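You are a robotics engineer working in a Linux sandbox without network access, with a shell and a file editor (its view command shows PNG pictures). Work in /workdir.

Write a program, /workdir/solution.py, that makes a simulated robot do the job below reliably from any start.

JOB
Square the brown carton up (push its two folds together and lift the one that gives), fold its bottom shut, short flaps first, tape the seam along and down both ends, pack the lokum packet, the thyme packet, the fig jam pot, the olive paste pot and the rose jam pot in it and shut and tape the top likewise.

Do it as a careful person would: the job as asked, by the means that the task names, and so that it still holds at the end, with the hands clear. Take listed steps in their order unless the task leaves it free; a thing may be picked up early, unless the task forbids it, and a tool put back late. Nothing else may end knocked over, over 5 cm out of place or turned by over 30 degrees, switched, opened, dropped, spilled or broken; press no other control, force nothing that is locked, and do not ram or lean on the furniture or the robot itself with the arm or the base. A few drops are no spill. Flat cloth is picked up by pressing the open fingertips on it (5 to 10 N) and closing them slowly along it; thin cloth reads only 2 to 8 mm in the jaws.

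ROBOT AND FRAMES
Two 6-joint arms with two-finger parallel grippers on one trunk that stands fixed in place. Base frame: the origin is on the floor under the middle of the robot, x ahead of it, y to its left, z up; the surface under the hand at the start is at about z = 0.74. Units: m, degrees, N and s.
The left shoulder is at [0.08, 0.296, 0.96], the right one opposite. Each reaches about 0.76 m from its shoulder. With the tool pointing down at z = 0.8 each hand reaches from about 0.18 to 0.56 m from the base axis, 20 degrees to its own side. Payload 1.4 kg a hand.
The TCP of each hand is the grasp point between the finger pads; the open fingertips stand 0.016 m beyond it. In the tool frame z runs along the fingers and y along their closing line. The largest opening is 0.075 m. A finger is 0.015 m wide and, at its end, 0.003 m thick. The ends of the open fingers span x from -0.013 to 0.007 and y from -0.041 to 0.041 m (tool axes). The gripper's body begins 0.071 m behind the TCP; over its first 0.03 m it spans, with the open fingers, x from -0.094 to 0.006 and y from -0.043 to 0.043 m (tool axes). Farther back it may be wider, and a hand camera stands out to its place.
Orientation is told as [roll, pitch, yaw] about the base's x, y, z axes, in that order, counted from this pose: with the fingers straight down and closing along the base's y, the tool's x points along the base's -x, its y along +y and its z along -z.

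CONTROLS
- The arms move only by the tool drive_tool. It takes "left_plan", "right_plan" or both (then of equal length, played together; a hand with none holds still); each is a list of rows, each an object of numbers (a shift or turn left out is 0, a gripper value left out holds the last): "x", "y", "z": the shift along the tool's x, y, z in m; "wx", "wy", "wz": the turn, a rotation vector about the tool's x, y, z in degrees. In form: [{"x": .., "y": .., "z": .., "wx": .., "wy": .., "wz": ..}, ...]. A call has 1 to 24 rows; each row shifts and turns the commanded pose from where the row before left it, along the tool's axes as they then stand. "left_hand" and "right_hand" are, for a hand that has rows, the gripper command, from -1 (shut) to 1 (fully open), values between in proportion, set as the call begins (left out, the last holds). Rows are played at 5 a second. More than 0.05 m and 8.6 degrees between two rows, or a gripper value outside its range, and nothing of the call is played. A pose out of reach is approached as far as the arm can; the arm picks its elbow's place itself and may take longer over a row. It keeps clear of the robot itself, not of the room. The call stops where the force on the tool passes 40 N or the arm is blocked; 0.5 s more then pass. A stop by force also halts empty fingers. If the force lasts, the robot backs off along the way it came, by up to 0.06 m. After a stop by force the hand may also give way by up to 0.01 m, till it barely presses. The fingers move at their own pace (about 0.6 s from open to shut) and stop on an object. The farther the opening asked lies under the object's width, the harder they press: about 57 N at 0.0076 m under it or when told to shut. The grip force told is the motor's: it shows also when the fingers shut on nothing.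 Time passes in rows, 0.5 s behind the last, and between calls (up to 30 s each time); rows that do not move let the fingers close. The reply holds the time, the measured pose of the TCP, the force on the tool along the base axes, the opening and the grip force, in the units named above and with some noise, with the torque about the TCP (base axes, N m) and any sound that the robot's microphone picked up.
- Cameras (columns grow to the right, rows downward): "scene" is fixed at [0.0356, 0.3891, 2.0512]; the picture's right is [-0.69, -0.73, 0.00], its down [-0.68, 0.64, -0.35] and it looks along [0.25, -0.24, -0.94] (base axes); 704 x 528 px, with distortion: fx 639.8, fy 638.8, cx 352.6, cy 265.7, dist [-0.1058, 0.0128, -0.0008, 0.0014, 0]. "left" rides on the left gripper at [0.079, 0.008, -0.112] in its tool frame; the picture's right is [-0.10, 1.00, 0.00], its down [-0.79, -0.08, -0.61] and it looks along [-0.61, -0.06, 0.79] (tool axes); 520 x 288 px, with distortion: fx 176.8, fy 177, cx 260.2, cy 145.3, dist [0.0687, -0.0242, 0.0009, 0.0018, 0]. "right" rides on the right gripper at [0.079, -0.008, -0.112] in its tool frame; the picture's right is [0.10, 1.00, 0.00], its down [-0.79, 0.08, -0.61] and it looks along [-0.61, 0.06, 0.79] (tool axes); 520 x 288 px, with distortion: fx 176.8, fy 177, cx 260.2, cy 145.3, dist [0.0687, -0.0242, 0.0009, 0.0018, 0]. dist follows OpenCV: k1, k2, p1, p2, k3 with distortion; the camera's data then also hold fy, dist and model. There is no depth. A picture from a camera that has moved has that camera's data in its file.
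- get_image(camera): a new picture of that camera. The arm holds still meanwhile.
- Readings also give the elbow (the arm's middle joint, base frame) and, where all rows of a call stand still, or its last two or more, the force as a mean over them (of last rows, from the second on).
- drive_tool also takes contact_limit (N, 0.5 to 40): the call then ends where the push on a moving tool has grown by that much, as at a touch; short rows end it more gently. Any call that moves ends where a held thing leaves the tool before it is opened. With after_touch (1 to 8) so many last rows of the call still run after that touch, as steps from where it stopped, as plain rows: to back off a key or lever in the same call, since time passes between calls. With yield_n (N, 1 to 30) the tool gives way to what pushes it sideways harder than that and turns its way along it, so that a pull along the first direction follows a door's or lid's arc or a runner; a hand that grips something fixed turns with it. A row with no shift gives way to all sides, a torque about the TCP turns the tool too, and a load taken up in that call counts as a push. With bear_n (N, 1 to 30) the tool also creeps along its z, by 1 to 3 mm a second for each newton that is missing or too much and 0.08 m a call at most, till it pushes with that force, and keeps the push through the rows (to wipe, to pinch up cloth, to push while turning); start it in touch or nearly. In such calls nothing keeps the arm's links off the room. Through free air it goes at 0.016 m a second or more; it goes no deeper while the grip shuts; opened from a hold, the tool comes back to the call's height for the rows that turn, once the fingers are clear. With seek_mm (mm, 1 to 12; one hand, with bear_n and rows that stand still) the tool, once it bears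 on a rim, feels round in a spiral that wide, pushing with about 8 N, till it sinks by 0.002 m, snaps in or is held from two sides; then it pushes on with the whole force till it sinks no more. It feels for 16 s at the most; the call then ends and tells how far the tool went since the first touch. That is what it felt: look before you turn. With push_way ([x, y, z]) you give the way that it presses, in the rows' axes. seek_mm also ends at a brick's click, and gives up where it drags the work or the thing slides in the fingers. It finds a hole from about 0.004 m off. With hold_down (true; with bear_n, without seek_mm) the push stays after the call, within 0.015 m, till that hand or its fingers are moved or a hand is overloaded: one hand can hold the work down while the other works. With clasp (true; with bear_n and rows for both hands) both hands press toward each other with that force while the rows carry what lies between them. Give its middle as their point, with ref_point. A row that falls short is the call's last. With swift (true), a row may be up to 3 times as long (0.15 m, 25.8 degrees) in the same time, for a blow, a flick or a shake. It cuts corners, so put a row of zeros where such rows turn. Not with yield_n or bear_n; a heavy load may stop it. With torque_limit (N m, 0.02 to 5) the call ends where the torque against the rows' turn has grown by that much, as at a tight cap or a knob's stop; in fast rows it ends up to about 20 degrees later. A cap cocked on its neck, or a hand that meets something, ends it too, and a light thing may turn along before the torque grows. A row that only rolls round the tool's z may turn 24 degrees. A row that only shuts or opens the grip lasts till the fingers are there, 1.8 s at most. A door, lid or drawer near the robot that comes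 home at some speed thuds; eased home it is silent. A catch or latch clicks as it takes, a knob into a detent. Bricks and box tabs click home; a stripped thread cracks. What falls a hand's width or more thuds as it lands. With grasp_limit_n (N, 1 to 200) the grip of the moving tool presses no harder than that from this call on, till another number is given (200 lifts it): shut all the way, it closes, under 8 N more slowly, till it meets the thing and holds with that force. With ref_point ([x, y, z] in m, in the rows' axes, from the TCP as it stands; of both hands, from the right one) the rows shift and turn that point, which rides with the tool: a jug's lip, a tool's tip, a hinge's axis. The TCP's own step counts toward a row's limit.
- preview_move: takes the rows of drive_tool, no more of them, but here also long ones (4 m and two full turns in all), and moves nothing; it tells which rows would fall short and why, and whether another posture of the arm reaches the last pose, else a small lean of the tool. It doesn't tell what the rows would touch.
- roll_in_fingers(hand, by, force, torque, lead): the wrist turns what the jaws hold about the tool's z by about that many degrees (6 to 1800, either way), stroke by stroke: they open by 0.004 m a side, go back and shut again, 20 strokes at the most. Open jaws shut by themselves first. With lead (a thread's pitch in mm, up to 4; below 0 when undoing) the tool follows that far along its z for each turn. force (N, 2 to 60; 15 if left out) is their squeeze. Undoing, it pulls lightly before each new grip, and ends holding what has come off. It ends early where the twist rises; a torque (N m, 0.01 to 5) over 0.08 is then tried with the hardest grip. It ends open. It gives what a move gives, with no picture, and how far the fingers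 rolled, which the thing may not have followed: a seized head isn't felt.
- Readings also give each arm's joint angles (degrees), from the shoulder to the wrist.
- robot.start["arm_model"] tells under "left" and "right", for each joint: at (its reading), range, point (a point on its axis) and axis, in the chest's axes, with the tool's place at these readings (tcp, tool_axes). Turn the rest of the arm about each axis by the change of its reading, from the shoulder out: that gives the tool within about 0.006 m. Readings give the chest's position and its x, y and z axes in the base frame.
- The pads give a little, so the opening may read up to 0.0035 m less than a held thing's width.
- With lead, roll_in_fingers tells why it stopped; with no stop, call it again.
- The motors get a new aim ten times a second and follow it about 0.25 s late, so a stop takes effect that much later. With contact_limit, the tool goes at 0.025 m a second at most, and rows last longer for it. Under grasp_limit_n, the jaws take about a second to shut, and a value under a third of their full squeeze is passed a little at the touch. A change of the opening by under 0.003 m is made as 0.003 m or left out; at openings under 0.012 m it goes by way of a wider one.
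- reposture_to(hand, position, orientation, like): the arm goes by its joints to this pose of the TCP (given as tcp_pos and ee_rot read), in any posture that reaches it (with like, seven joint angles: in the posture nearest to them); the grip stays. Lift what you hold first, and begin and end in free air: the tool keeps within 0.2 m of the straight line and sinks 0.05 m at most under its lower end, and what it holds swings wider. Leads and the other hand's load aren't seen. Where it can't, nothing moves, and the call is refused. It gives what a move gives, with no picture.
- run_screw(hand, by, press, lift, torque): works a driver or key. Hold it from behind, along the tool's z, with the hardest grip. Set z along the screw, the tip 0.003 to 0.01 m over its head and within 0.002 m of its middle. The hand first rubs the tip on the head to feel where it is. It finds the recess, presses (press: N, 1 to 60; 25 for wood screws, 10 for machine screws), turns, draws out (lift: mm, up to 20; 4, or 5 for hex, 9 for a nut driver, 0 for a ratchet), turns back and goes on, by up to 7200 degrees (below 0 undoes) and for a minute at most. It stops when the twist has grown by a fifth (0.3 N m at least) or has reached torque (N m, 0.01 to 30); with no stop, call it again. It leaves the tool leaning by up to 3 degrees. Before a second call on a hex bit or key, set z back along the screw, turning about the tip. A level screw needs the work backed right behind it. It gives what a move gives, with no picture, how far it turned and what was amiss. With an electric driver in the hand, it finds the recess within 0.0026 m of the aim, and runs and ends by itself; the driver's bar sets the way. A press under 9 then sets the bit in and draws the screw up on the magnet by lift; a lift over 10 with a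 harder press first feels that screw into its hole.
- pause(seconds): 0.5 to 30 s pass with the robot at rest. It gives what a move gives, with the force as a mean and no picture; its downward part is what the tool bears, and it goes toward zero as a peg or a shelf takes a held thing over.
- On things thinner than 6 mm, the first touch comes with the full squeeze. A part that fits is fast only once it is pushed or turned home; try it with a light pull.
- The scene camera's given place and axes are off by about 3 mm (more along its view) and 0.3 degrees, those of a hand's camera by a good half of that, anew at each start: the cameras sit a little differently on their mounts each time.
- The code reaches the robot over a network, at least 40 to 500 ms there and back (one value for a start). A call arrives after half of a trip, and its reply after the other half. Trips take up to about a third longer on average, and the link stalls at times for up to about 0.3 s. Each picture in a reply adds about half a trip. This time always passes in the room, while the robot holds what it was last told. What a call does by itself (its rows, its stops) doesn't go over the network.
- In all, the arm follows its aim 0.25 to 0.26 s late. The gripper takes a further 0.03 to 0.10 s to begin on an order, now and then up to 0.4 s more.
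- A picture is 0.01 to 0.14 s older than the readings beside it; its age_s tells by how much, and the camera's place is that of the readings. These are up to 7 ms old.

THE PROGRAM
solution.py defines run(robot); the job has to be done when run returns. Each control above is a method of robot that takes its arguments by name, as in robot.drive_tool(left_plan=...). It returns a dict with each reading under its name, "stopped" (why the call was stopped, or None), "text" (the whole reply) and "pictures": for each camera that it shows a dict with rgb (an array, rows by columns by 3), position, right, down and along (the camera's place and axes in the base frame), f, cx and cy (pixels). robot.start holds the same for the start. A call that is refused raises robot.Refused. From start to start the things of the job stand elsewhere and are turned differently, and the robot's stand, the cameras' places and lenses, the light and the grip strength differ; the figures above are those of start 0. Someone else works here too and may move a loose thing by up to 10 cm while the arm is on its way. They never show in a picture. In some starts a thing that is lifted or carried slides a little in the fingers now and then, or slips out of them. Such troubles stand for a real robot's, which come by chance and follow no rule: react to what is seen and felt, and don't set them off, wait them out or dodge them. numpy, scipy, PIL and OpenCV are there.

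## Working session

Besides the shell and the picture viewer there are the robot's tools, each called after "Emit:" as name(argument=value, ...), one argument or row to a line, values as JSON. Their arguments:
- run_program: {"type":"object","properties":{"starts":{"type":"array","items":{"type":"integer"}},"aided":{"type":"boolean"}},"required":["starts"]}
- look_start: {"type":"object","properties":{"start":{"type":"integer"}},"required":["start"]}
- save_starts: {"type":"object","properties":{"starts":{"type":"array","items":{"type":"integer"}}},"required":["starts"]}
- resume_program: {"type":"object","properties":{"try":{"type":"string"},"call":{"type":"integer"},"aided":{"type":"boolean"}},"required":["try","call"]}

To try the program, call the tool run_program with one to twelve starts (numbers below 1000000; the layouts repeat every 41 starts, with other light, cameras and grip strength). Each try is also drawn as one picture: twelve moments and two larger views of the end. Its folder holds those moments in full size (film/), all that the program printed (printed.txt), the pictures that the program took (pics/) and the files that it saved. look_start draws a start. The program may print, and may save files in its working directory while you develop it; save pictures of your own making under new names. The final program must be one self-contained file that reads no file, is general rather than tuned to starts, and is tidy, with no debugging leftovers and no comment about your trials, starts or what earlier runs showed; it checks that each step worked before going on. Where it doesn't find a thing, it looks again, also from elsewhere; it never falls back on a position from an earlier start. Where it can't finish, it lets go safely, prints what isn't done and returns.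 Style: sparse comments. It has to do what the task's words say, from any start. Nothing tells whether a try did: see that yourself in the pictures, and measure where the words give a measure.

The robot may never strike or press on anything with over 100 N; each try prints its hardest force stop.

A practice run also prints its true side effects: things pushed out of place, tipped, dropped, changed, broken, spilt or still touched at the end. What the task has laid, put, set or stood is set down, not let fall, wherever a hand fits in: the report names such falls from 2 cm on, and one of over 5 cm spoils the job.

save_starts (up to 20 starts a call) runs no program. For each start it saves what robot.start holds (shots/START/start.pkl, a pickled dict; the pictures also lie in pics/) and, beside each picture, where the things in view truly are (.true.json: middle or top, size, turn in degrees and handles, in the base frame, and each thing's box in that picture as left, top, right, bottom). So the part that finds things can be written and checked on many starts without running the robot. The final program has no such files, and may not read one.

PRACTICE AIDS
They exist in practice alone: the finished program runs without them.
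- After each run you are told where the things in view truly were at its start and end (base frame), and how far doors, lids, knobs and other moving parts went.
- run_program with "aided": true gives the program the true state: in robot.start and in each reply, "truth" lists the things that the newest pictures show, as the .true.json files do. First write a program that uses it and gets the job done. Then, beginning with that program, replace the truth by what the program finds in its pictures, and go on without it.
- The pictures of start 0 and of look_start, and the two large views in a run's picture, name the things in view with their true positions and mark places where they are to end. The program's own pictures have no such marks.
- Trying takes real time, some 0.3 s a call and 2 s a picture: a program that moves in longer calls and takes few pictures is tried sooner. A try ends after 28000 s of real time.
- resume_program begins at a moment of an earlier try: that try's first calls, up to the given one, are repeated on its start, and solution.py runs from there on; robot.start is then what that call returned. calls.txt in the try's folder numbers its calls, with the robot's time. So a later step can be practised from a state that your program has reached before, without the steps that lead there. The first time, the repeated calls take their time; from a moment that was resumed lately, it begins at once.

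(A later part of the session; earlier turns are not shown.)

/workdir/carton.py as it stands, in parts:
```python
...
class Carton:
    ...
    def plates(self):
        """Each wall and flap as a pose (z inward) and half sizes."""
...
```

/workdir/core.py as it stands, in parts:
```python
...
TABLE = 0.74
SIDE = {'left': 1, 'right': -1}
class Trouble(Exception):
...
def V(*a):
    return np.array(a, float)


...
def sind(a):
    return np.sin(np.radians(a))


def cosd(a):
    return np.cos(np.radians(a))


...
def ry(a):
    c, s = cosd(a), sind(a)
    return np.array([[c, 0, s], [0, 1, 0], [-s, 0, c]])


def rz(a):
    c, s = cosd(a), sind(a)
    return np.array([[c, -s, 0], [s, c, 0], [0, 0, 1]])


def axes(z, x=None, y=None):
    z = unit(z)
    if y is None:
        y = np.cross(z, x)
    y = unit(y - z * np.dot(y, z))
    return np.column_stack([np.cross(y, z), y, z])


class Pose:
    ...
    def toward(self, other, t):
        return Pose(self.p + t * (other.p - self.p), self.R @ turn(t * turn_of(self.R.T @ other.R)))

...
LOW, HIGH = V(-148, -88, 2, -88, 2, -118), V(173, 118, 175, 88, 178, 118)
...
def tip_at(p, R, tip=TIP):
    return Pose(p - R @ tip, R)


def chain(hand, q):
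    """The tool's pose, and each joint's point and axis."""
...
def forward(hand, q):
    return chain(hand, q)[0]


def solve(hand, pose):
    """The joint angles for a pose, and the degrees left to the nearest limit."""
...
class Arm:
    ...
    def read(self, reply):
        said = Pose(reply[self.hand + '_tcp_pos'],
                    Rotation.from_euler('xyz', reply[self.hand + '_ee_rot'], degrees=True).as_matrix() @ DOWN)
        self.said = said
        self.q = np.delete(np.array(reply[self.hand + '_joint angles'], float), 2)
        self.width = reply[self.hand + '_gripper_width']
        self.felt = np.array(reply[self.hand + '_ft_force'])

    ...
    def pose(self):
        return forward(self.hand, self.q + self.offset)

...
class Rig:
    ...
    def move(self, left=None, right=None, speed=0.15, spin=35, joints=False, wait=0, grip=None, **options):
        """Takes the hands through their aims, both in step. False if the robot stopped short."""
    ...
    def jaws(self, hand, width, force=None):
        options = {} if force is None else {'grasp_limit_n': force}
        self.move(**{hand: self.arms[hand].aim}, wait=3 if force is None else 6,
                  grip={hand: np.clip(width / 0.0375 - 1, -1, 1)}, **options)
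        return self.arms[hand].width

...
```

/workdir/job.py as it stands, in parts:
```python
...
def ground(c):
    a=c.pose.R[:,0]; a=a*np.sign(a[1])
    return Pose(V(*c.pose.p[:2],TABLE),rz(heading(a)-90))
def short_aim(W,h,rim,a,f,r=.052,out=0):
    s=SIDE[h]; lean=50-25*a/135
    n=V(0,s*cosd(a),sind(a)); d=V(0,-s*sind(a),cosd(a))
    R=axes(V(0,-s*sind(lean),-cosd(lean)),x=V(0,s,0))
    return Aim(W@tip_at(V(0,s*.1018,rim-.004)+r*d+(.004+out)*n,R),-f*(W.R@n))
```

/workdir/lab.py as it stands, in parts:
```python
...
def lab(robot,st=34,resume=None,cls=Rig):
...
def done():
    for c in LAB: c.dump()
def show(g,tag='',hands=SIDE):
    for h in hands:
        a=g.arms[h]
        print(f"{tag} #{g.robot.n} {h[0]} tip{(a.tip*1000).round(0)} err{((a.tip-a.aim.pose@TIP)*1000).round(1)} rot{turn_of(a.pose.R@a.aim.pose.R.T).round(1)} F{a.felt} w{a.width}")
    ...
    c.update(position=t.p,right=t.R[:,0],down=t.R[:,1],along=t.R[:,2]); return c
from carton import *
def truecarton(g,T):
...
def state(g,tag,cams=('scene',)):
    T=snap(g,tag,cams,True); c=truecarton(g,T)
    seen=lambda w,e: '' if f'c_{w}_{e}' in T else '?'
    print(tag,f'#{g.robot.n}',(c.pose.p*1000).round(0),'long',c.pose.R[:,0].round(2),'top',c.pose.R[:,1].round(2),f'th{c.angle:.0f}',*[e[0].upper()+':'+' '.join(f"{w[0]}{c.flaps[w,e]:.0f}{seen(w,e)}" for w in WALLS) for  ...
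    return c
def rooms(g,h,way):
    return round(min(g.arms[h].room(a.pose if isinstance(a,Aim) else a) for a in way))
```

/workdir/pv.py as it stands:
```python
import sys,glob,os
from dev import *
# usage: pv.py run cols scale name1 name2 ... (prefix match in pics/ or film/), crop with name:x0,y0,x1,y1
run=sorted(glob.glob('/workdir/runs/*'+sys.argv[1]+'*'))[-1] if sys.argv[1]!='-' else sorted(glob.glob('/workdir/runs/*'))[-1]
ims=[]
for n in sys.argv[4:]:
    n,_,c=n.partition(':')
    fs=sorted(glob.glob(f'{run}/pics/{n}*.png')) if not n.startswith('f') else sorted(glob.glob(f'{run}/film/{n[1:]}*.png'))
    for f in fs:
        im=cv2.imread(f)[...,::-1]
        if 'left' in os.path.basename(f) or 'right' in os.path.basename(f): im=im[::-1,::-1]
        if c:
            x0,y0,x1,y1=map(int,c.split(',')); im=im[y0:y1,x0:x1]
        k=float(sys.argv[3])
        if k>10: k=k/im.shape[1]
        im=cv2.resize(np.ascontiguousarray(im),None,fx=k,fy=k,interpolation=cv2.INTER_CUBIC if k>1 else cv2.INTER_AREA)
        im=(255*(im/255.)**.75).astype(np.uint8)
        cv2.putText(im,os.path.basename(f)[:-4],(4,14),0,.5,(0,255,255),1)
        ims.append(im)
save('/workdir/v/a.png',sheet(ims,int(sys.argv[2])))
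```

Emit:
resume_program(
  try="016_start34",
  call=63,
  aided=true,
)

```text
start 34: the program ran to its end; ended at 180 s after 26 calls; force stops 0; side effects: w carton back is still touched; picture: runs/018_start34/film.png
truly, at the start (base frame, m): brown carton middle [0.444, -0.048, 0.742], turned -100.0 degrees; lokum packet middle [0.545, 0.395, 0.759], turned -77.0 degrees; brown carton inside top [0.4, -0.04, 0.813], turned -100.0 degrees; thyme packet middle [0.571, 0.278, 0.761], turned -77.0 degrees; fig jam pot middle [0.614, 0.441, 0.765], turned -77.0 degrees; olive paste pot middle [0.632, 0.363, 0.765], turned -77.0 degrees; rose jam pot middle [0.649, 0.285, 0.765], turned -77.0 degrees; brown carton left bottom flap middle [0.368, -0.004, 0.748], turned to 0.0 degrees (shut 90.0, open 0.0); brown carton front bottom flap middle [0.359, -0.033, 0.742], turned to 0.0 degrees (shut 90.0, open 0.0); brown carton back bottom flap middle [0.334, -0.171, 0.751], turned to 0.0 degrees (shut 90.0, open 0.0); brown carton left wall middle [0.449, -0.019, 0.748], turned to 2.0 degrees (shut 90.0, open 0.0); brown carton back wall middle [0.419, -0.186, 0.751], turned to 178.0 degrees (shut 90.0, open 0.0); brown carton left top flap middle [0.53, -0.033, 0.748], turned to 0.0 degrees (shut 90.0, open 0.0); brown carton front top flap middle [0.529, -0.063, 0.742], turned to 0.0 degrees (shut 90.0, open 0.0); brown carton back top flap middle [0.504, -0.201, 0.751], turned to 0.0 degrees (shut 90.0, open 0.0)
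truly, at the end (base frame, m): brown carton middle [0.443, 0.004, 0.742], turned -94.0 degrees; lokum packet middle [0.545, 0.395, 0.759], turned -77.0 degrees; thyme packet middle [0.579, 0.284, 0.761], turned -76.0 degrees; fig jam pot middle [0.614, 0.441, 0.765], turned -77.0 degrees; olive paste pot middle [0.632, 0.363, 0.765], turned -77.0 degrees; rose jam pot middle [0.649, 0.285, 0.765], turned -77.0 degrees; brown carton back wall middle [0.438, -0.071, 0.863], turned to 122.7 degrees (shut 90.0, open 0.0); brown carton right wall middle [0.433, -0.135, 0.802], turned to 57.3 degrees (shut 90.0, open 0.0); brown carton left wall middle [0.448, 0.068, 0.804], turned to 57.3 degrees (shut 90.0, open 0.0); brown carton back bottom flap middle [0.352, -0.065, 0.864], turned to -0.8 degrees (shut 90.0, open 0.0); brown carton right bottom flap middle [0.351, -0.129, 0.802], turned to 0.6 degrees (shut 90.0, open 0.0); brown carton back top flap middle [0.524, -0.077, 0.863], turned to 0.1 degrees (shut 90.0, open 0.0); brown carton left top flap middle [0.53, 0.061, 0.803], turned to 1.2 degrees (shut 90.0, open 0.0); brown carton right top flap middle [0.515, -0.141, 0.801], turned to -0.0 degrees (shut 90.0, open 0.0); brown carton left bottom flap middle [0.366, 0.074, 0.804], turned to 0.4 degrees (shut 90.0, open 0.0); brown carton front top flap middle [0.529, -0.002, 0.742], turned to 1.0 degrees (shut 90.0, open 0.0)
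truly, parts that move: brown carton left bottom flap turns from 90 (shut) to 0 (open) degrees: 0 at the start, 0 to 0.4 on the way, 0.4 at the end; brown carton front bottom flap turns from 90 (shut) to 0 (open) degrees: 0 at the start, 0 to 1.2 on the way, 1 at the end; brown carton back bottom flap turns from 90 (shut) to 0 (open) degrees: 0 at the start, -1.2 to 0 on the way, -0.8 at the end; brown carton left wall turns from 90 (shut) to 0 (open) degrees: 2 at the start, 2 to 90.2 on the way, 57.3 at the end; brown carton back wall turns from 90 (shut) to 0 (open) degrees: 178 at the start, 89.8 to 178 on the way, 122.7 at the end; brown carton left top flap turns from 90 (shut) to 0 (open) degrees: 0 at the start, 0 to 1.2 on the way, 1.2 at the end; brown carton front top flap turns from 90 (shut) to 0 (open) degrees: 0 at the start, 0 to 1.2 on the way, 1 at the end; brown carton back top flap turns from 90 (shut) to 0 (open) degrees: 0 at the start, 0 to 0.1 on the way, 0.1 at the end
a #64 [492. -23. 814.] long [-0.19 -0.98 -0.  ] top [ 0.98 -0.19 -0.  ] th88 B:f1 r1 b0? l0 T:f0? r-0 b0? l1 
rooms [11, -5]
 #69 l tip[519.  82. 812.] err[0.9 0.  0.4] rot[-0.1  0.   0.1] F[-1.7  4.6  1.7] w0.0749
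 #69 r tip[ 476. -131.  799.] err[ -1.3  -0.8 -12.6] rot[-0.2  3.9 -0.5] F[-3.3 -4.8  3.3] w0.0749
t0 #70 [493. -23. 814.] long [-0.19 -0.98  0.  ] top [ 0.98 -0.19 -0.  ] th90 B:f1 r1 b-1 l0 T:f0? r-0 b0 l1 
 #72 l tip[420. -41. 878.] err[  2.1 -19.   15.8] rot[-4.2 -2.6 -2.2] F[3.7 0.4 2.7] w0.0749
 #72 r tip[ 416. -228.  866.] err[-2.  10.2  5.4] rot[1.8 0.4 0.1] F[-0.2  0.1  4.2] w0.0749
t1 #73 [438. -78. 801.] long [-0.1 -1.  -0. ] top [ 1.  -0.1  0. ] th55 B:f1 r1 b-1 l0 T:f0? r-0 b0 l1 
t2 #75 [440. -48. 793.] long [-0.08 -1.   -0.  ] top [ 1.   -0.08  0.  ] th45 B:f1 r1? b-1 l0 T:f1 r-0 b0 l1 
[20, 31]
b #80 [440. -30. 806.] long [-0.08 -1.   -0.  ] top [ 1.   -0.08 -0.  ] th62 B:f1? r1 b-1 l0 T:f1 r-0 b0 l1 
 #81 l tip[442.  13. 944.] err[-3.3 -7.2 -4.6] rot[-0.9  0.5 -1.1] F[-4.1  2.7 -2.4] w0.0
 #81 r tip[ 431. -109.  942.] err[-4.   6.3 -6.5] rot[0.4 0.9 0.7] F[-4.3 -1.6 -0.9] w0.0
c45 #83 [441. -30. 806.] long [-0.08 -1.    0.  ] top [ 1.   -0.08  0.  ] th62 B:f1 r1 b-1 l0 T:f1 r-0 b0 l1 
 #84 l tip[442.   7. 904.] err[-2.3  5.4 -9.3] rot[1.4 1.  0.4] F[-2.1  1.4  0.5] w0.0
 #84 r tip[ 430. -102.  902.] err[ -6.5  -4.4 -11.4] rot[-1.7  1.8 -0.4] F[-4.  -2.1 -0.3] w0.0
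c90 #86 [440. -30. 806.] long [-0.08 -1.    0.  ] top [ 1.   -0.08  0.  ] th62 B:f1 r1 b-1 l0 T:f1 r-0 b0 l1 
 #87 l tip[444.  27. 866.] err[-0.8 12.9 -9.5] rot[2.9 0.9 0.8] F[-0.7  0.3  1.2] w0.0
 #87 r tip[ 430. -124.  868.] err[ -4.9 -14.1  -6.9] rot[-3.1  1.4 -1.2] F[-0.6 -1.3  2.4] w0.0
c135 #89 [441. -34. 803.] long [-0.07 -1.    0.  ] top [ 1.   -0.07 -0.  ] th57 B:f1 r1 b-1 l0 T:f1 r-0 b0 l1
```

```bash
cd /workdir; python pv.py - 3 1.2 st0_scene:200,130,620,440 st1_scene:200,130,620,440 st2_scene:200,130,620,440; ls runs/018_start34/film; cut -c1-60 runs/018_start34/calls.txt | sed -n 64,76p
```

```text
00_142s.png
01_142s.png
02_142s.png
03_152s.png
04_156s.png
05_162s.png
06_173s.png
07_173s.png
08_175s.png
09_178s.png
10_180s.png
11_180s.png
64 142.3 s get_image
65 143.6 s drive_tool
66 148.0 s drive_tool
67 152.5 s drive_tool
68 153.7 s drive_tool
69 155.5 s drive_tool
70 155.5 s get_image
71 159.0 s drive_tool
72 162.2 s drive_tool
73 162.2 s get_image
74 164.2 s drive_tool
75 164.3 s get_image
76 165.9 s drive_tool
```

View /workdir/v/a.png

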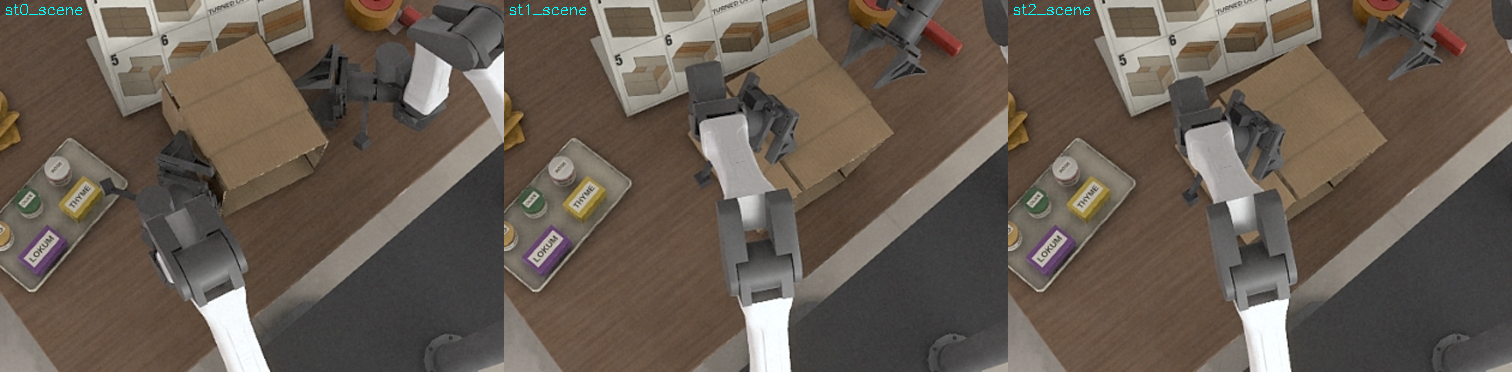

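```bash
cd /workdir
cat > t.py <<'E'
from lab import *
def best(h,p,pitch,yaw=0):
    o=[]
    for sy in (1,-1):
        R=rz(yaw)@axes(V(cosd(pitch),0,-sind(pitch)),y=sy*Y); o.append(solve(h,Pose(p,R))[1])
    return np.round(o)
for xc in (.385,.42,.46):
  for yc in (-.1,-.15,-.2):
    print('start',xc,yc,'R',[best('right',V(xc-.1,yc-.102,TABLE+.10),p)[1 if 0 else 0] for p in (10,20,30,40)],[best('right',V(xc-.1,yc-.102,TABLE+.10),p)[1] for p in (10,20,30,40)])
for xc in (.36,.40,.44):
  for yc in (-.1,-.15,-.2):
    for dx in (-.03,.03):
      print('end',xc,yc,dx,'R',[best('right',V(xc+dx,yc-.102,TABLE+.225),p)[0] for p in (90,100,110,120,130)])
E
python t.py | sed 's/np.float64//g'
```

```text
start 0.385 -0.1 R [(-54.0), (-9.0), (-1.0), (7.0)] [(-68.0), (-42.0), (-22.0), (-20.0)]
start 0.385 -0.15 R [(-143.0), (-43.0), (-8.0), (2.0)] [(-153.0), (-153.0), (-150.0), (-38.0)]
start 0.385 -0.2 R [(-127.0), (-19.0), (-10.0), (-0.0)] [(-145.0), (-140.0), (-129.0), (-61.0)]
start 0.42 -0.1 R [(-38.0), (-4.0), (3.0), (12.0)] [(-63.0), (-42.0), (-34.0), (-31.0)]
start 0.42 -0.15 R [(-75.0), (-10.0), (-2.0), (7.0)] [(-83.0), (-74.0), (-51.0), (-46.0)]
start 0.42 -0.2 R [(-91.0), (-13.0), (-4.0), (5.0)] [(-161.0), (-164.0), (-74.0), (-61.0)]
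start 0.46 -0.1 R [(-23.0), (3.0), (10.0), (19.0)] [(-54.0), (-47.0), (-42.0), (-38.0)]
start 0.46 -0.15 R [(-38.0), (-2.0), (5.0), (14.0)] [(-66.0), (-55.0), (-52.0), (-50.0)]
start 0.46 -0.2 R [(-44.0), (-4.0), (4.0), (13.0)] [(-70.0), (-62.0), (-62.0), (-61.0)]
end 0.36 -0.1 -0.03 R [(15.0), (5.0), (-5.0), (-15.0), (-24.0)]
end 0.36 -0.1 0.03 R [(10.0), (-3.0), (-16.0), (-36.0), (-45.0)]
end 0.36 -0.15 -0.03 R [(15.0), (5.0), (-4.0), (-14.0), (-23.0)]
end 0.36 -0.15 0.03 R [(11.0), (-1.0), (-14.0), (-30.0), (-46.0)]
end 0.36 -0.2 -0.03 R [(15.0), (5.0), (-4.0), (-13.0), (-23.0)]
end 0.36 -0.2 0.03 R [(11.0), (-1.0), (-14.0), (-29.0), (-46.0)]
end 0.4 -0.1 -0.03 R [(12.0), (0.0), (-11.0), (-24.0), (-41.0)]
end 0.4 -0.1 0.03 R [(5.0), (-13.0), (-32.0), (-38.0), (-44.0)]
end 0.4 -0.15 -0.03 R [(13.0), (1.0), (-10.0), (-22.0), (-35.0)]
end 0.4 -0.15 0.03 R [(6.0), (-10.0), (-33.0), (-39.0), (-45.0)]
end 0.4 -0.2 -0.03 R [(13.0), (2.0), (-10.0), (-22.0), (-34.0)]
end 0.4 -0.2 0.03 R [(6.0), (-9.0), (-33.0), (-39.0), (-45.0)]
end 0.44 -0.1 -0.03 R [(8.0), (-7.0), (-25.0), (-39.0), (-45.0)]
end 0.44 -0.1 0.03 R [(-6.0), (-24.0), (-30.0), (-40.0), (-50.0)]
end 0.44 -0.15 -0.03 R [(9.0), (-5.0), (-21.0), (-39.0), (-45.0)]
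end 0.44 -0.15 0.03 R [(-3.0), (-24.0), (-31.0), (-37.0), (-47.0)]
end 0.44 -0.2 -0.03 R [(9.0), (-4.0), (-20.0), (-40.0), (-45.0)]
end 0.44 -0.2 0.03 R [(-2.0), (-24.0), (-31.0), (-37.0), (-46.0)]
```

```bash
cd /workdir; cat > t.py <<'E'
from lab import *
def path(h,side,xc,yc,yaw0,xs,ys,yaw1,p0,sy,dz):
    G=Pose(V(-.100,side*.102,dz),axes(V(cosd(p0),0,-sind(p0)),y=sy*Y))
    B0=Pose((xc,yc,TABLE+.0735),rz(yaw0)); B1=Pose((xs,ys,TABLE+.122),rz(yaw1)@ry(90)); m=[]
    for t in np.linspace(0,1,7):
        B=Pose(B0.p+t*(B1.p-B0.p),rz(yaw0+t*(yaw1-yaw0))@ry(90*t)); B.p[2]=TABLE+.122*sind(90*t)+.0735*cosd(90*t)+.012*(t>0)
        m.append(solve(h,B@G)[1])
    return min(m),np.argmin(m)
for h in SIDE:
  for side in (1,-1):
    for yaw0,yaw1 in ((0,0),(20,20),(0,30),(20,45),(-20,-20),(0,-30),(-20,-45),(30,60),(-30,-60)):
      b=max((min(path(h,side,xc,-.13,yaw0,.41,-.13,yaw1,p0,sy,dz)[0] for xc in (.36,.46)),p0,sy,dz) for p0 in range(-10,50,5) for sy in (1,-1) for dz in (-.02,.03))
      print(h,side,yaw0,yaw1,np.round(b,2))
E
python t.py
```

```text
left 1 0 0 [-16.29   0.     1.    -0.02]
left 1 20 20 [-14.91  10.    -1.    -0.02]
left 1 0 30 [-9.94  5.    1.   -0.02]
left 1 20 45 [-5.55 45.    1.   -0.02]
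left 1 -20 -20 [-32.4    0.     1.    -0.02]
left 1 0 -30 [-39.64   0.     1.    -0.02]
left 1 -20 -45 [-43.75  -5.     1.    -0.02]
left 1 30 60 [-4.12 45.    1.   -0.02]
left 1 -30 -60 [-54.14 -10.     1.    -0.02]
left -1 0 0 [-53.44 -10.    -1.    -0.02]
left -1 20 20 [-84.27  10.    -1.    -0.02]
left -1 0 30 [-83.1  -10.    -1.    -0.02]
left -1 20 45 [-90.9   45.     1.    -0.02]
left -1 -20 -20 [-54.42 -10.    -1.    -0.02]
left -1 0 -30 [-43.44  -5.    -1.    -0.02]
left -1 -20 -45 [-43.12 -10.     1.    -0.02]
left -1 30 60 [-92.59  45.     1.    -0.02]
left -1 -30 -60 [-30.99 -10.     1.    -0.02]
right 1 0 0 [-18.86   0.     1.     0.03]
right 1 20 20 [-24.32  10.     1.     0.03]
right 1 0 30 [-4.6   5.    1.   -0.02]
right 1 20 45 [-13.89  15.     1.    -0.02]
right 1 -20 -20 [-13.1   10.    -1.    -0.02]
right 1 0 -30 [-18.38   5.     1.    -0.02]
right 1 -20 -45 [-18.44  10.     1.    -0.02]
right 1 30 60 [-18.91  25.     1.    -0.02]
right 1 -30 -60 [-17.64  15.     1.    -0.02]
right -1 0 0 [-29.67  15.     1.     0.03]
right -1 20 20 [-31.33  20.     1.     0.03]
right -1 0 30 [-30.23  15.     1.     0.03]
right -1 20 45 [-36.28  30.     1.    -0.02]
right -1 -20 -20 [-3.65 15.    1.   -0.02]
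right -1 0 -30 [-13.95  30.     1.    -0.02]
right -1 -20 -45 [ 4.61 20.    1.   -0.02]
right -1 30 60 [-27.93  20.     1.    -0.02]
right -1 -30 -60 [12.1  15.   -1.   -0.02]
```

```bash
cd /workdir; cat > t.py <<'E'
from lab import *
def path(h,xc,yc,xs,ys,beta,p0,sy,L=.244):
    Rg=axes(V(cosd(beta),sind(beta),0),y=sy*Z); e=V(xc-.122,yc,TABLE+.145); m=[]
    m.append(solve(h,Pose(e,ry(p0)@Rg))[1]); m.append(solve(h,Pose(e-.04*X,ry(p0)@Rg))[1])
    top=e+V(0,0,L*sind(p0)+.145*(cosd(p0)-1)); m.append(solve(h,Pose(top,ry(p0)@Rg))[1])
    end=V(xs+.072,ys,TABLE+L-.015)
    m.append(solve(h,Pose((top+end)/2+.025*Z,ry(p0/2+45)@Rg))[1]); m.append(solve(h,Pose(end+.005*Z,ry(90)@Rg))[1])
    return m
for h in SIDE:
  for beta in (-45,-30,-15,0,15,30,45):
    for p0 in (30,40):
      b=max(((np.min([path(h,xc,-.13,.41,-.13,beta,p0,sy) for xc in (.36,.46)],0).round(),sy) for sy in (1,-1)),key=lambda a:a[0].min())
      if b[0].min()>-10: print(h,beta,p0,b)
E
python t.py
```

```text
right 15 30 (array([ 9.,  9., 27., 46.,  1.]), -1)
right 15 40 (array([14., 16., 38., 38.,  1.]), -1)
right 30 30 (array([-4., -2., 17., 50., 11.]), -1)
right 30 40 (array([ 2.,  3., 29., 46., 11.]), -1)
right 45 40 (array([-6., -7., 22., 46., 19.]), -1)
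```

```bash
cd /workdir; cat >> job.py <<'E'
def stand(g,W,L,target):
    """Stands the lying carton up by the long flap on top. W: under the walls' centre."""
    Rg=axes(V(cosd(22),sind(22),0),y=-Z); e=V(-.122,0,.1453); p0=40
    def at(p,pitch,gap=0,out=0,F=W):
        R=ry(pitch)@Rg; return F@tip_at(p-out*ry(pitch)[:,0],R,V(0,gap/2,-.012))
    pre=at(e+V(-.05,0,-.012),p0,.05); top=e+V(0,0,L*sind(p0)+.145*(cosd(p0)-1)-.005)
    g.move(right=pre+.07*Z,joints=True,grip=dict(right=.33)); g.move(right=pre)
    g.move(right=[at(e-.012*Z,p0,.05),at(e+.025*Z,p0,.05)],speed=.07); state(g,'s0',['scene','right'])
    g.move(right=at(top,p0),speed=.12,grip=dict(right=-1),grasp_limit_n=20,wait=2); show(g,'',['right']); state(g,'s1',['scene','right'])
    a=at(top,p0); b=at(V(.072,0,L),90,F=target)
    way=[a.toward(b,t)+(.012+.03*sind(180*t))*Z for t in (.25,.5,.75,1)]
    g.move(right=way,wait=1); show(g,'',['right']); state(g,'s2')
    g.move(right=b+(-.004*Z),speed=.04,wait=1); g.jaws('right',.05); g.move(right=b+.05*Z+V(0,-.02,0))
    return state(g,'s3')
E
cat > solution.py <<'E'
import sys
sys.path.insert(0,'/workdir')
from job import *
def run(robot):
    g=lab(robot,resume=('016',63)); c=state(g,'a')
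    g.move(right=g.right.aim.pose+V(-.03,-.03,.08))
    c=stand(g,ground(c),.244,Pose((.41,-.13,TABLE)))
    W=ground(c); rim=.173
    if abs(c.pose.R[2,1])<.9: return done()
    both=lambda f:{h:f(h) for h in SIDE}
    print([rooms(g,h,[short_aim(W,h,rim,a,0) for a in range(0,136,15)]) for h in SIDE])
    g.move(right=g.right.aim.pose+V(-.03,-.14,0),grip=dict(right=-1))
    g.move(**both(lambda h:short_aim(W,h,rim,0,0,out=.06)),joints=True,grip=dict(left=-1,right=-1))
    g.move(**both(lambda h:short_aim(W,h,rim,0,0,out=.01))); state(g,'b')
    for a in (45,90,135):
        g.move(**both(lambda h:[short_aim(W,h,rim,b,3) for b in range(a-30,a+1,15)]),speed=.05,wait=1); show(g); state(g,f'c{a}',['scene','left'])
    done()
E
```

```text
(no output)
```

Emit:
resume_program(
  try="016_start34",
  call=63,
  aided=true,
)

```text
start 34: the program ran to its end; ended at 161 s after 16 calls; force stops 0; side effects: none; picture: runs/019_start34/film.png
truly, at the start (base frame, m): brown carton middle [0.444, -0.048, 0.742], turned -100.0 degrees; lokum packet middle [0.545, 0.395, 0.759], turned -77.0 degrees; brown carton inside top [0.4, -0.04, 0.813], turned -100.0 degrees; thyme packet middle [0.571, 0.278, 0.761], turned -77.0 degrees; fig jam pot middle [0.614, 0.441, 0.765], turned -77.0 degrees; olive paste pot middle [0.632, 0.363, 0.765], turned -77.0 degrees; rose jam pot middle [0.649, 0.285, 0.765], turned -77.0 degrees; brown carton left bottom flap middle [0.368, -0.004, 0.748], turned to 0.0 degrees (shut 90.0, open 0.0); brown carton front bottom flap middle [0.359, -0.033, 0.742], turned to 0.0 degrees (shut 90.0, open 0.0); brown carton back bottom flap middle [0.334, -0.171, 0.751], turned to 0.0 degrees (shut 90.0, open 0.0); brown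 carton left wall middle [0.449, -0.019, 0.748], turned to 2.0 degrees (shut 90.0, open 0.0); brown carton back wall middle [0.419, -0.186, 0.751], turned to 178.0 degrees (shut 90.0, open 0.0); brown carton left top flap middle [0.53, -0.033, 0.748], turned to 0.0 degrees (shut 90.0, open 0.0); brown carton front top flap middle [0.529, -0.063, 0.742], turned to 0.0 degrees (shut 90.0, open 0.0); brown carton back top flap middle [0.504, -0.201, 0.751], turned to 0.0 degrees (shut 90.0, open 0.0)
truly, at the end (base frame, m): brown carton middle [0.502, 0.008, 0.742], turned -114.0 degrees; lokum packet middle [0.545, 0.395, 0.759], turned -77.0 degrees; brown carton inside top [0.461, 0.027, 0.814], turned -114.0 degrees; thyme packet middle [0.571, 0.278, 0.761], turned -77.0 degrees; fig jam pot middle [0.614, 0.441, 0.765], turned -77.0 degrees; olive paste pot middle [0.632, 0.363, 0.765], turned -77.0 degrees; rose jam pot middle [0.649, 0.285, 0.765], turned -77.0 degrees; brown carton left bottom flap middle [0.467, 0.132, 0.814], turned to 0.2 degrees (shut 90.0, open 0.0); cream gift tray middle [0.598, 0.34, 0.746], turned -77.0 degrees; brown carton left wall middle [0.542, 0.098, 0.814], turned to 87.4 degrees (shut 90.0, open 0.0); brown carton back top flap middle [0.578, -0.033, 0.885], turned to 0.1 degrees (shut 90.0, open 0.0); brown carton back wall middle [0.499, 0.003, 0.885], turned to 92.6 degrees (shut 90.0, open 0.0); brown carton right top flap middle [0.534, -0.121, 0.814], turned to -0.0 degrees (shut 90.0, open 0.0); brown carton right wall middle [0.459, -0.087, 0.814], turned to 87.4 degrees (shut 90.0, open 0.0); brown carton left top flap middle [0.617, 0.064, 0.814], turned to 1.2 degrees (shut 90.0, open 0.0); brown carton front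 bottom flap middle [0.423, 0.044, 0.742], turned to 1.0 degrees (shut 90.0, open 0.0)
truly, parts that move: brown carton left bottom flap turns from 90 (shut) to 0 (open) degrees: 0 at the start, 0 to 0.2 on the way, 0.2 at the end; brown carton front bottom flap turns from 90 (shut) to 0 (open) degrees: 0 at the start, 0 to 1.5 on the way, 1 at the end; brown carton back bottom flap turns from 90 (shut) to 0 (open) degrees: 0 at the start, -1.1 to 12.8 on the way, -0.9 at the end; brown carton left wall turns from 90 (shut) to 0 (open) degrees: 2 at the start, 2 to 96.5 on the way, 87.4 at the end; brown carton back wall turns from 90 (shut) to 0 (open) degrees: 178 at the start, 83.5 to 178 on the way, 92.6 at the end; brown carton left top flap turns from 90 (shut) to 0 (open) degrees: 0 at the start, 0 to 1.2 on the way, 1.2 at the end; brown carton front top flap turns from 90 (shut) to 0 (open) degrees: 0 at the start, 0 to 1.2 on the way, 1.2 at the end; brown carton back top flap turns from 90 (shut) to 0 (open) degrees: 0 at the start, 0 to 0.1 on the way, 0.1 at the end
a #64 [492. -23. 814.] long [-0.19 -0.98 -0.  ] top [ 0.98 -0.19 -0.  ] th88 B:f1 r1 b0? l0 T:f0? r-0 b0? l1 
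s0 #70 [500.   6. 823.] long [-0.39 -0.92 -0.  ] top [ 0.92 -0.39 -0.08] th89 B:f1 r1 b-1 l0 T:f0? r-0? b0 l1? 
 #71 r tip[394.  10. 984.] err[ 0.   0.2 -3.7] rot[-0.3  0.3  0. ] F[ 0.3 -3.1 -3.3] w0.0252
s1 #73 [501.   6. 814.] long [-0.41 -0.91 -0.  ] top [ 0.91 -0.41  0.  ] th87 B:f1? r1 b-1 l0 T:f0? r-0? b0 l1 
 #74 r tip[ 484. -117.  969.] err[ 1.7 -0.7 -1.9] rot[-0.2 -0.2 -0.2] F[-13.5  -3.3  -5.5] w0.0
s2 #75 [500.   5. 814.] long [-0.41 -0.91  0.  ] top [ 0.91 -0.41  0.  ] th87 B:f1? r1? b-1 l0 T:f0? r-0 b0 l1 
s3 #79 [500.   6. 814.] long [-0.41 -0.91  0.  ] top [ 0.91 -0.41  0.  ] th87 B:f1 r1? b-1? l0 T:f0? r-0 b0 l1
```

```bash
cd /workdir; python pv.py - 2 1.3 ss0_right ss1_right ss0_scene:150,130,670,418 ss1_scene:150,130,670,418
```

```text
(no output)
```

View /workdir/v/a.png

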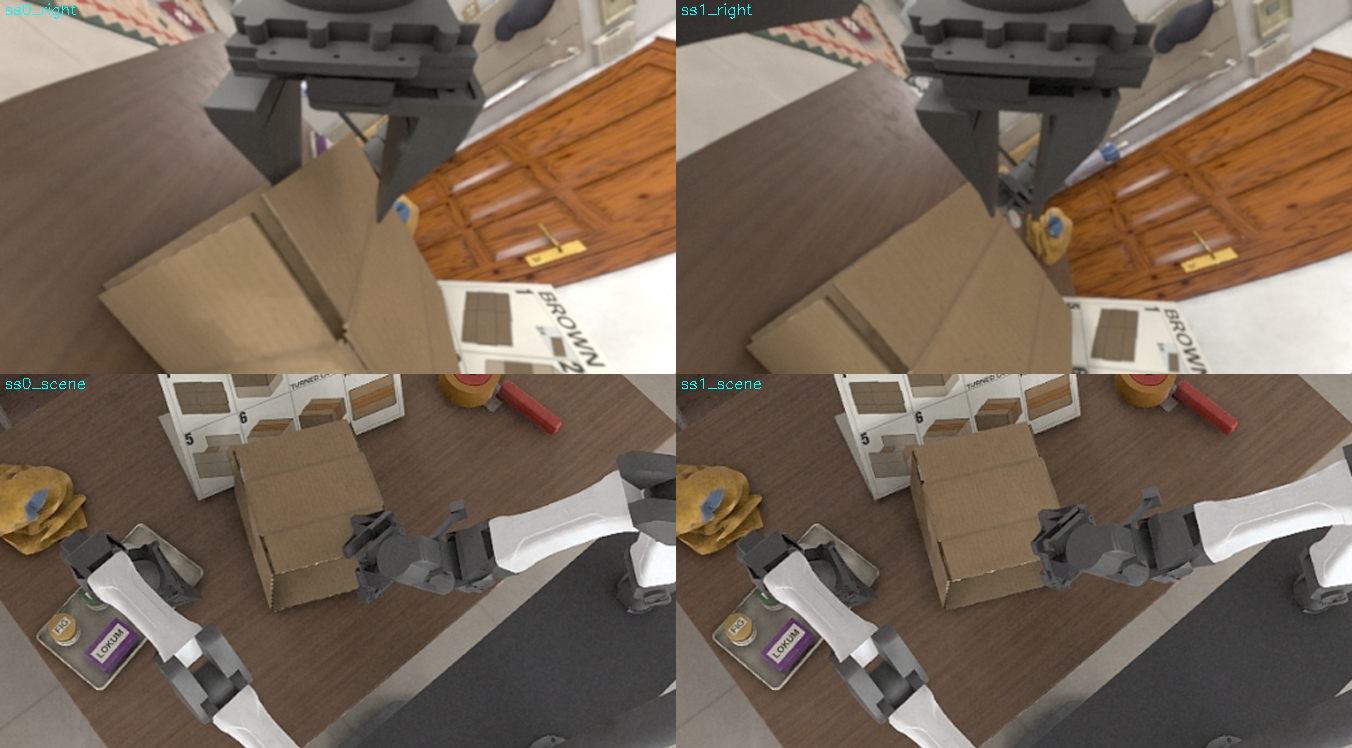

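```bash
cd /workdir
cat > plan.py <<'E'
from carton import *

# ---------------------------------------------------------------- keeping clear

TRUNK = [(Pose((-0.05, 0, 1.2)), V(0.12, 0.22, 0.33)), (Pose((0, 0, 0.5)), V(0.05, 0.05, 0.5))]
TOP = (Pose((0.7, 0, TABLE - 0.5)), V(0.56, 1, 0.5))
FINGER = np.array([[-0.003, 0.002, 0.009, 0.008], [-0.008, 0.004, -0.008, 0.014], [-0.014, 0.007, -0.028, 0.02],
                   [-0.008, 0.014, -0.058, 0.018], [-0.04, 0.013, -0.052, 0.02], [-0.072, 0.013, -0.064, 0.02]])
PALM = np.array([[-0.015, 0.025, -0.085, 0.022], [-0.015, -0.025, -0.085, 0.022], [-0.072, 0.025, -0.085, 0.022],
                 [-0.072, -0.025, -0.085, 0.022], [-0.044, 0, -0.115, 0.036], [-0.044, 0, -0.1664, 0.04],
                 [0.085, 0, -0.118, 0.022], [0.035, 0, -0.115, 0.018]])


def hand_balls(width):
    finger = FINGER + V(0, width / 2, 0, 0)
    return np.vstack([finger, finger * V(1, -1, 1, 1), PALM])


def arm_balls(hand, q, balls):
    pose, points, _ = chain(hand, q)
    links = np.vstack([np.linspace(points[1], points[2], 4)[1:], np.linspace(points[2], points[3], 6)[1:],
                       points[3:5].mean(0)])
    return np.vstack([np.column_stack([pose @ balls[:, :3], balls[:, 3]]),
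                      np.column_stack([links, np.full(len(links), 0.043)])])


def box_balls(pose, half, size=0.035):
    counts = np.ceil(half / size).astype(int)
    grid = np.meshgrid(*[((np.arange(n) + 0.5) / n * 2 - 1) * h for n, h in zip(counts, half)])
    centres = pose @ np.column_stack([part.ravel() for part in grid])
    return np.column_stack([centres, np.full(len(centres), 0.85 * np.linalg.norm(half / counts))])


class Space:
    def __init__(self, boxes, balls=None):
        self.p = np.array([pose.p for pose, _ in boxes])
        self.R = np.array([pose.R for pose, _ in boxes])
        self.half = np.array([half for _, half in boxes])
        self.balls = balls

    def clearance(self, balls):
        """For each ball, its distance to the nearest thing."""
        over = np.abs(np.einsum('nbi,bij->nbj', balls[:, None, :3] - self.p, self.R)) - self.half
        gap = (np.linalg.norm(np.maximum(over, 0), axis=2) + np.minimum(over.max(2), 0)).min(1)
        if self.balls is not None:
            apart = np.linalg.norm(balls[:, None, :3] - self.balls[:, :3], axis=2) - self.balls[:, 3]
            gap = np.minimum(gap, apart.min(1))
        return gap - balls[:, 3]


def find_way(arm, start, goal, space, balls, margin=0.02):
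    """Joint angles to pass through between two postures."""
    weight = V(1, 1, 0.8, 0.5, 0.5, 0.3)
    ends = [space.clearance(arm_balls(arm.hand, q, balls)) for q in (start, goal)]

    def span(a, b):
        return np.linalg.norm((a - b) * weight)

    def clear(q):
        need = margin
        for end, gap in zip((start, goal), ends):
            need = np.minimum(need, gap - 0.003 + 0.001 * span(q, end))
        return (space.clearance(arm_balls(arm.hand, q, balls)) >= need).all()

    def free(a, b):
        steps = np.linspace(a, b, int(span(a, b) / 2.5) + 2)
        return all(clear(q) for q in np.vstack([steps[2::4], steps[::4], steps[1::2]]))

    if free(start, goal):
        return [goal]
    rng = np.random.default_rng(0)
    low, high = LOW + 6 + V(0, 0, 34, 0, 0, 0), HIGH - 6
    trees = [[[start]], [[goal]]]
    for attempt in range(1500):
        mine, other = trees[attempt % 2], trees[1 - attempt % 2]
        aim = np.clip(start + rng.random() * (goal - start) + rng.normal(0, 10 + attempt / 30, 6) / weight, low, high)
        base = min(mine, key=lambda way: span(way[-1], aim))
        q = base[-1] + (aim - base[-1]) * min(1, 25 / span(base[-1], aim))
        if not clear(q) or not free(base[-1], q):
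            continue
        mine.append(base + [q])
        meet = min(other, key=lambda way: span(way[-1], q))
        if free(q, meet[-1]):
            way = mine[-1] + meet[::-1]
            way = way[::-1] if attempt % 2 else way
            short = []
            while len(way) > 1:
                way = way[next(k for k in range(len(way) - 1, 0, -1) if k == 1 or free(way[0], way[k])):]
                short.append(way[0])
            return short
    raise Trouble(f'the {arm.hand} arm finds no free way')
E
sed -i 's/^from carton import \*/from plan import */' lab.py
cat >> lab.py <<'E'
FIXED34=[(Pose((.75,-.14,TABLE+.07),rz(-8)),V(.115,.215,.07)),(Pose((.79,-.145,TABLE+.135),rz(-8)),V(.08,.215,.135)),(Pose((.598,.34,TABLE+.025),rz(-77)),V(.135,.075,.025))]
GUN34=(Pose((.514,-.446,.769),rz(7)),V(.154,.065,.029))
def space(g,h,carton=True,gun=True):
    o=g.arms['left' if h=='right' else 'right']
    boxes=TRUNK+[TOP]+FIXED34+([GUN34] if gun else [])+(list(g.mem['carton'].plates().values()) if carton else [])
    return Space(boxes,arm_balls(o.hand,solve(o.hand,o.aim.pose)[0],np.vstack([hand_balls(o.width)]+g.mem.get('held_'+o.hand,[]))))
def travel(g,h,goal,width=None,**k):
    a=g.arms[h]; goal=goal.pose if isinstance(goal,Aim) else goal
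    balls=np.vstack([hand_balls(max(a.width,width or 0))]+g.mem.get('held_'+h,[]))
    import time; t=time.time()
    way=find_way(a,solve(h,a.aim.pose)[0],solve(h,goal)[0],space(g,h,**k),balls)
    if len(way)>1: print('way',h,len(way),round(time.time()-t,1))
    return g.move(**{h:[forward(h,q) for q in way]},joints=True,speed=.2,spin=40,grip=None if width is None else {h:width/.0375-1})
E
python - <<'E'
s=open('job.py').read()
a=s.index("    pre=at(e+V(-.05"); b=s.index("    a=at(top,p0)")
s=s[:a]+'''    pre=at(e+V(-.06,0,-.012),p0,.05); top=e+V(0,0,L*sind(p0)+.145*(cosd(p0)-1)-.005)
    travel(g,'right',pre,.05)
    g.move(right=[at(e-.012*Z,p0,.05),at(e+.02*Z+.012*X,p0,.05)],speed=.07); state(g,'s0',['scene','right'])
    g.move(right=at(e+.045*Z+.025*X,p0),speed=.07,grip=dict(right=-1),wait=1); show(g,'',['right']); state(g,'s0b',['scene','right'])
    g.move(right=at(top,p0),speed=.12,wait=1); show(g,'',['right']); state(g,'s1',['scene','right'])
'''+s[b:]
s=s.replace('p0=40','p0=35')
open('job.py','w').write(s)
E
cat > solution.py <<'E'
import sys
sys.path.insert(0,'/workdir')
from job import *
def run(robot):
    g=lab(robot,resume=('016',63)); c=state(g,'a')
    c=stand(g,ground(c),.244,Pose((.41,-.13,TABLE)))
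    W=ground(c); rim=.173
    if abs(c.pose.R[2,1])<.9: return done()
    both=lambda f:{h:f(h) for h in SIDE}
    print([rooms(g,h,[short_aim(W,h,rim,a,0) for a in range(0,136,15)]) for h in SIDE])
    for h in SIDE: travel(g,h,short_aim(W,h,rim,0,0,out=.03),0)
    g.move(**both(lambda h:short_aim(W,h,rim,0,0,out=.01))); state(g,'b')
    for a in (45,90,135):
        g.move(**both(lambda h:[short_aim(W,h,rim,b,3) for b in range(a-30,a+1,15)]),speed=.05,wait=1); show(g); state(g,f'c{a}',['scene','left'])
    done()
E
```

```text
(no output)
```

Emit:
resume_program(
  try="016_start34",
  call=63,
  aided=true,
)

```text
start 34: the program crashed; ended at 142 s after 1 calls; force stops 0; side effects: none; picture: runs/020_start34/film.png
truly, at the start (base frame, m): brown carton middle [0.444, -0.048, 0.742], turned -100.0 degrees; lokum packet middle [0.545, 0.395, 0.759], turned -77.0 degrees; brown carton inside top [0.4, -0.04, 0.813], turned -100.0 degrees; thyme packet middle [0.571, 0.278, 0.761], turned -77.0 degrees; fig jam pot middle [0.614, 0.441, 0.765], turned -77.0 degrees; olive paste pot middle [0.632, 0.363, 0.765], turned -77.0 degrees; rose jam pot middle [0.649, 0.285, 0.765], turned -77.0 degrees; brown carton left bottom flap middle [0.368, -0.004, 0.748], turned to 0.0 degrees (shut 90.0, open 0.0); brown carton front bottom flap middle [0.359, -0.033, 0.742], turned to 0.0 degrees (shut 90.0, open 0.0); brown carton back bottom flap middle [0.334, -0.171, 0.751], turned to 0.0 degrees (shut 90.0, open 0.0); brown carton left wall middle [0.449, -0.019, 0.748], turned to 2.0 degrees (shut 90.0, open 0.0); brown carton back wall middle [0.419, -0.186, 0.751], turned to 178.0 degrees (shut 90.0, open 0.0); brown carton left top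 flap middle [0.53, -0.033, 0.748], turned to 0.0 degrees (shut 90.0, open 0.0); brown carton front top flap middle [0.529, -0.063, 0.742], turned to 0.0 degrees (shut 90.0, open 0.0); brown carton back top flap middle [0.504, -0.201, 0.751], turned to 0.0 degrees (shut 90.0, open 0.0)
truly, at the end (base frame, m): brown carton middle [0.493, -0.021, 0.742], turned -101.0 degrees; lokum packet middle [0.545, 0.395, 0.759], turned -77.0 degrees; thyme packet middle [0.571, 0.278, 0.761], turned -77.0 degrees; fig jam pot middle [0.614, 0.441, 0.765], turned -77.0 degrees; olive paste pot middle [0.632, 0.363, 0.765], turned -77.0 degrees; rose jam pot middle [0.649, 0.285, 0.765], turned -77.0 degrees; cream gift tray middle [0.598, 0.34, 0.746], turned -77.0 degrees; brown carton left wall middle [0.512, 0.077, 0.814], turned to 87.9 degrees (shut 90.0, open 0.0); brown carton left bottom flap middle [0.431, 0.093, 0.814], turned to 0.2 degrees (shut 90.0, open 0.0); brown carton right wall middle [0.473, -0.123, 0.814], turned to 87.9 degrees (shut 90.0, open 0.0); brown carton right bottom flap middle [0.392, -0.107, 0.813], turned to 0.6 degrees (shut 90.0, open 0.0); brown carton left top flap middle [0.593, 0.06, 0.814], turned to 1.2 degrees (shut 90.0, open 0.0); brown carton right top flap middle [0.554, -0.139, 0.813], turned to -0.0 degrees (shut 90.0, open 0.0); red tape gun middle [0.514, -0.446, 0.769], turned 7.0 degrees; brown carton front bottom flap middle [0.408, -0.004, 0.743], turned to 1.2 degrees (shut 90.0, open 0.0); brown carton back wall middle [0.492, -0.025, 0.885], turned to 92.1 degrees (shut 90.0, open 0.0)
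truly, parts that move: brown carton left bottom flap turns from 90 (shut) to 0 (open) degrees: 0 at the start, 0 to 0.2 on the way, 0.2 at the end; brown carton front bottom flap turns from 90 (shut) to 0 (open) degrees: 0 at the start, 0 to 1.2 on the way, 1.2 at the end; brown carton back bottom flap turns from 90 (shut) to 0 (open) degrees: 0 at the start, 0 to 0 on the way, 0 at the end; brown carton left wall turns from 90 (shut) to 0 (open) degrees: 2 at the start, 2 to 87.9 on the way, 87.9 at the end; brown carton back wall turns from 90 (shut) to 0 (open) degrees: 178 at the start, 92.1 to 178 on the way, 92.1 at the end; brown carton left top flap turns from 90 (shut) to 0 (open) degrees: 0 at the start, 0 to 1.2 on the way, 1.2 at the end; brown carton front top flap turns from 90 (shut) to 0 (open) degrees: 0 at the start, 0 to 0 on the way, 0 at the end; brown carton back top flap turns from 90 (shut) to 0 (open) degrees: 0 at the start, 0 to 0 on the way, 0 at the end
a #64 [492. -23. 814.] long [-0.19 -0.98 -0.  ] top [ 0.98 -0.19 -0.  ] th88 B:f1 r1 b0? l0 T:f0? r-0 b0? l1 
Traceback (most recent call last):
  File "solution.py", line 6, in run
    c=stand(g,ground(c),.244,Pose((.41,-.13,TABLE)))
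  File "/workdir/job.py", line 33, in stand
    travel(g,'right',pre,.05)
    ~~~~~~^^^^^^^^^^^^^^^^^^^
  File "/workdir/lab.py", line 113, in travel
    way=find_way(a,solve(h,a.aim.pose)[0],solve(h,goal)[0],space(g,h,**k),balls)
  File "/workdir/plan.py", line 91, in find_way
    raise Trouble(f'the {arm.hand} arm finds no free way')
core.Trouble: the right arm finds no free way
```

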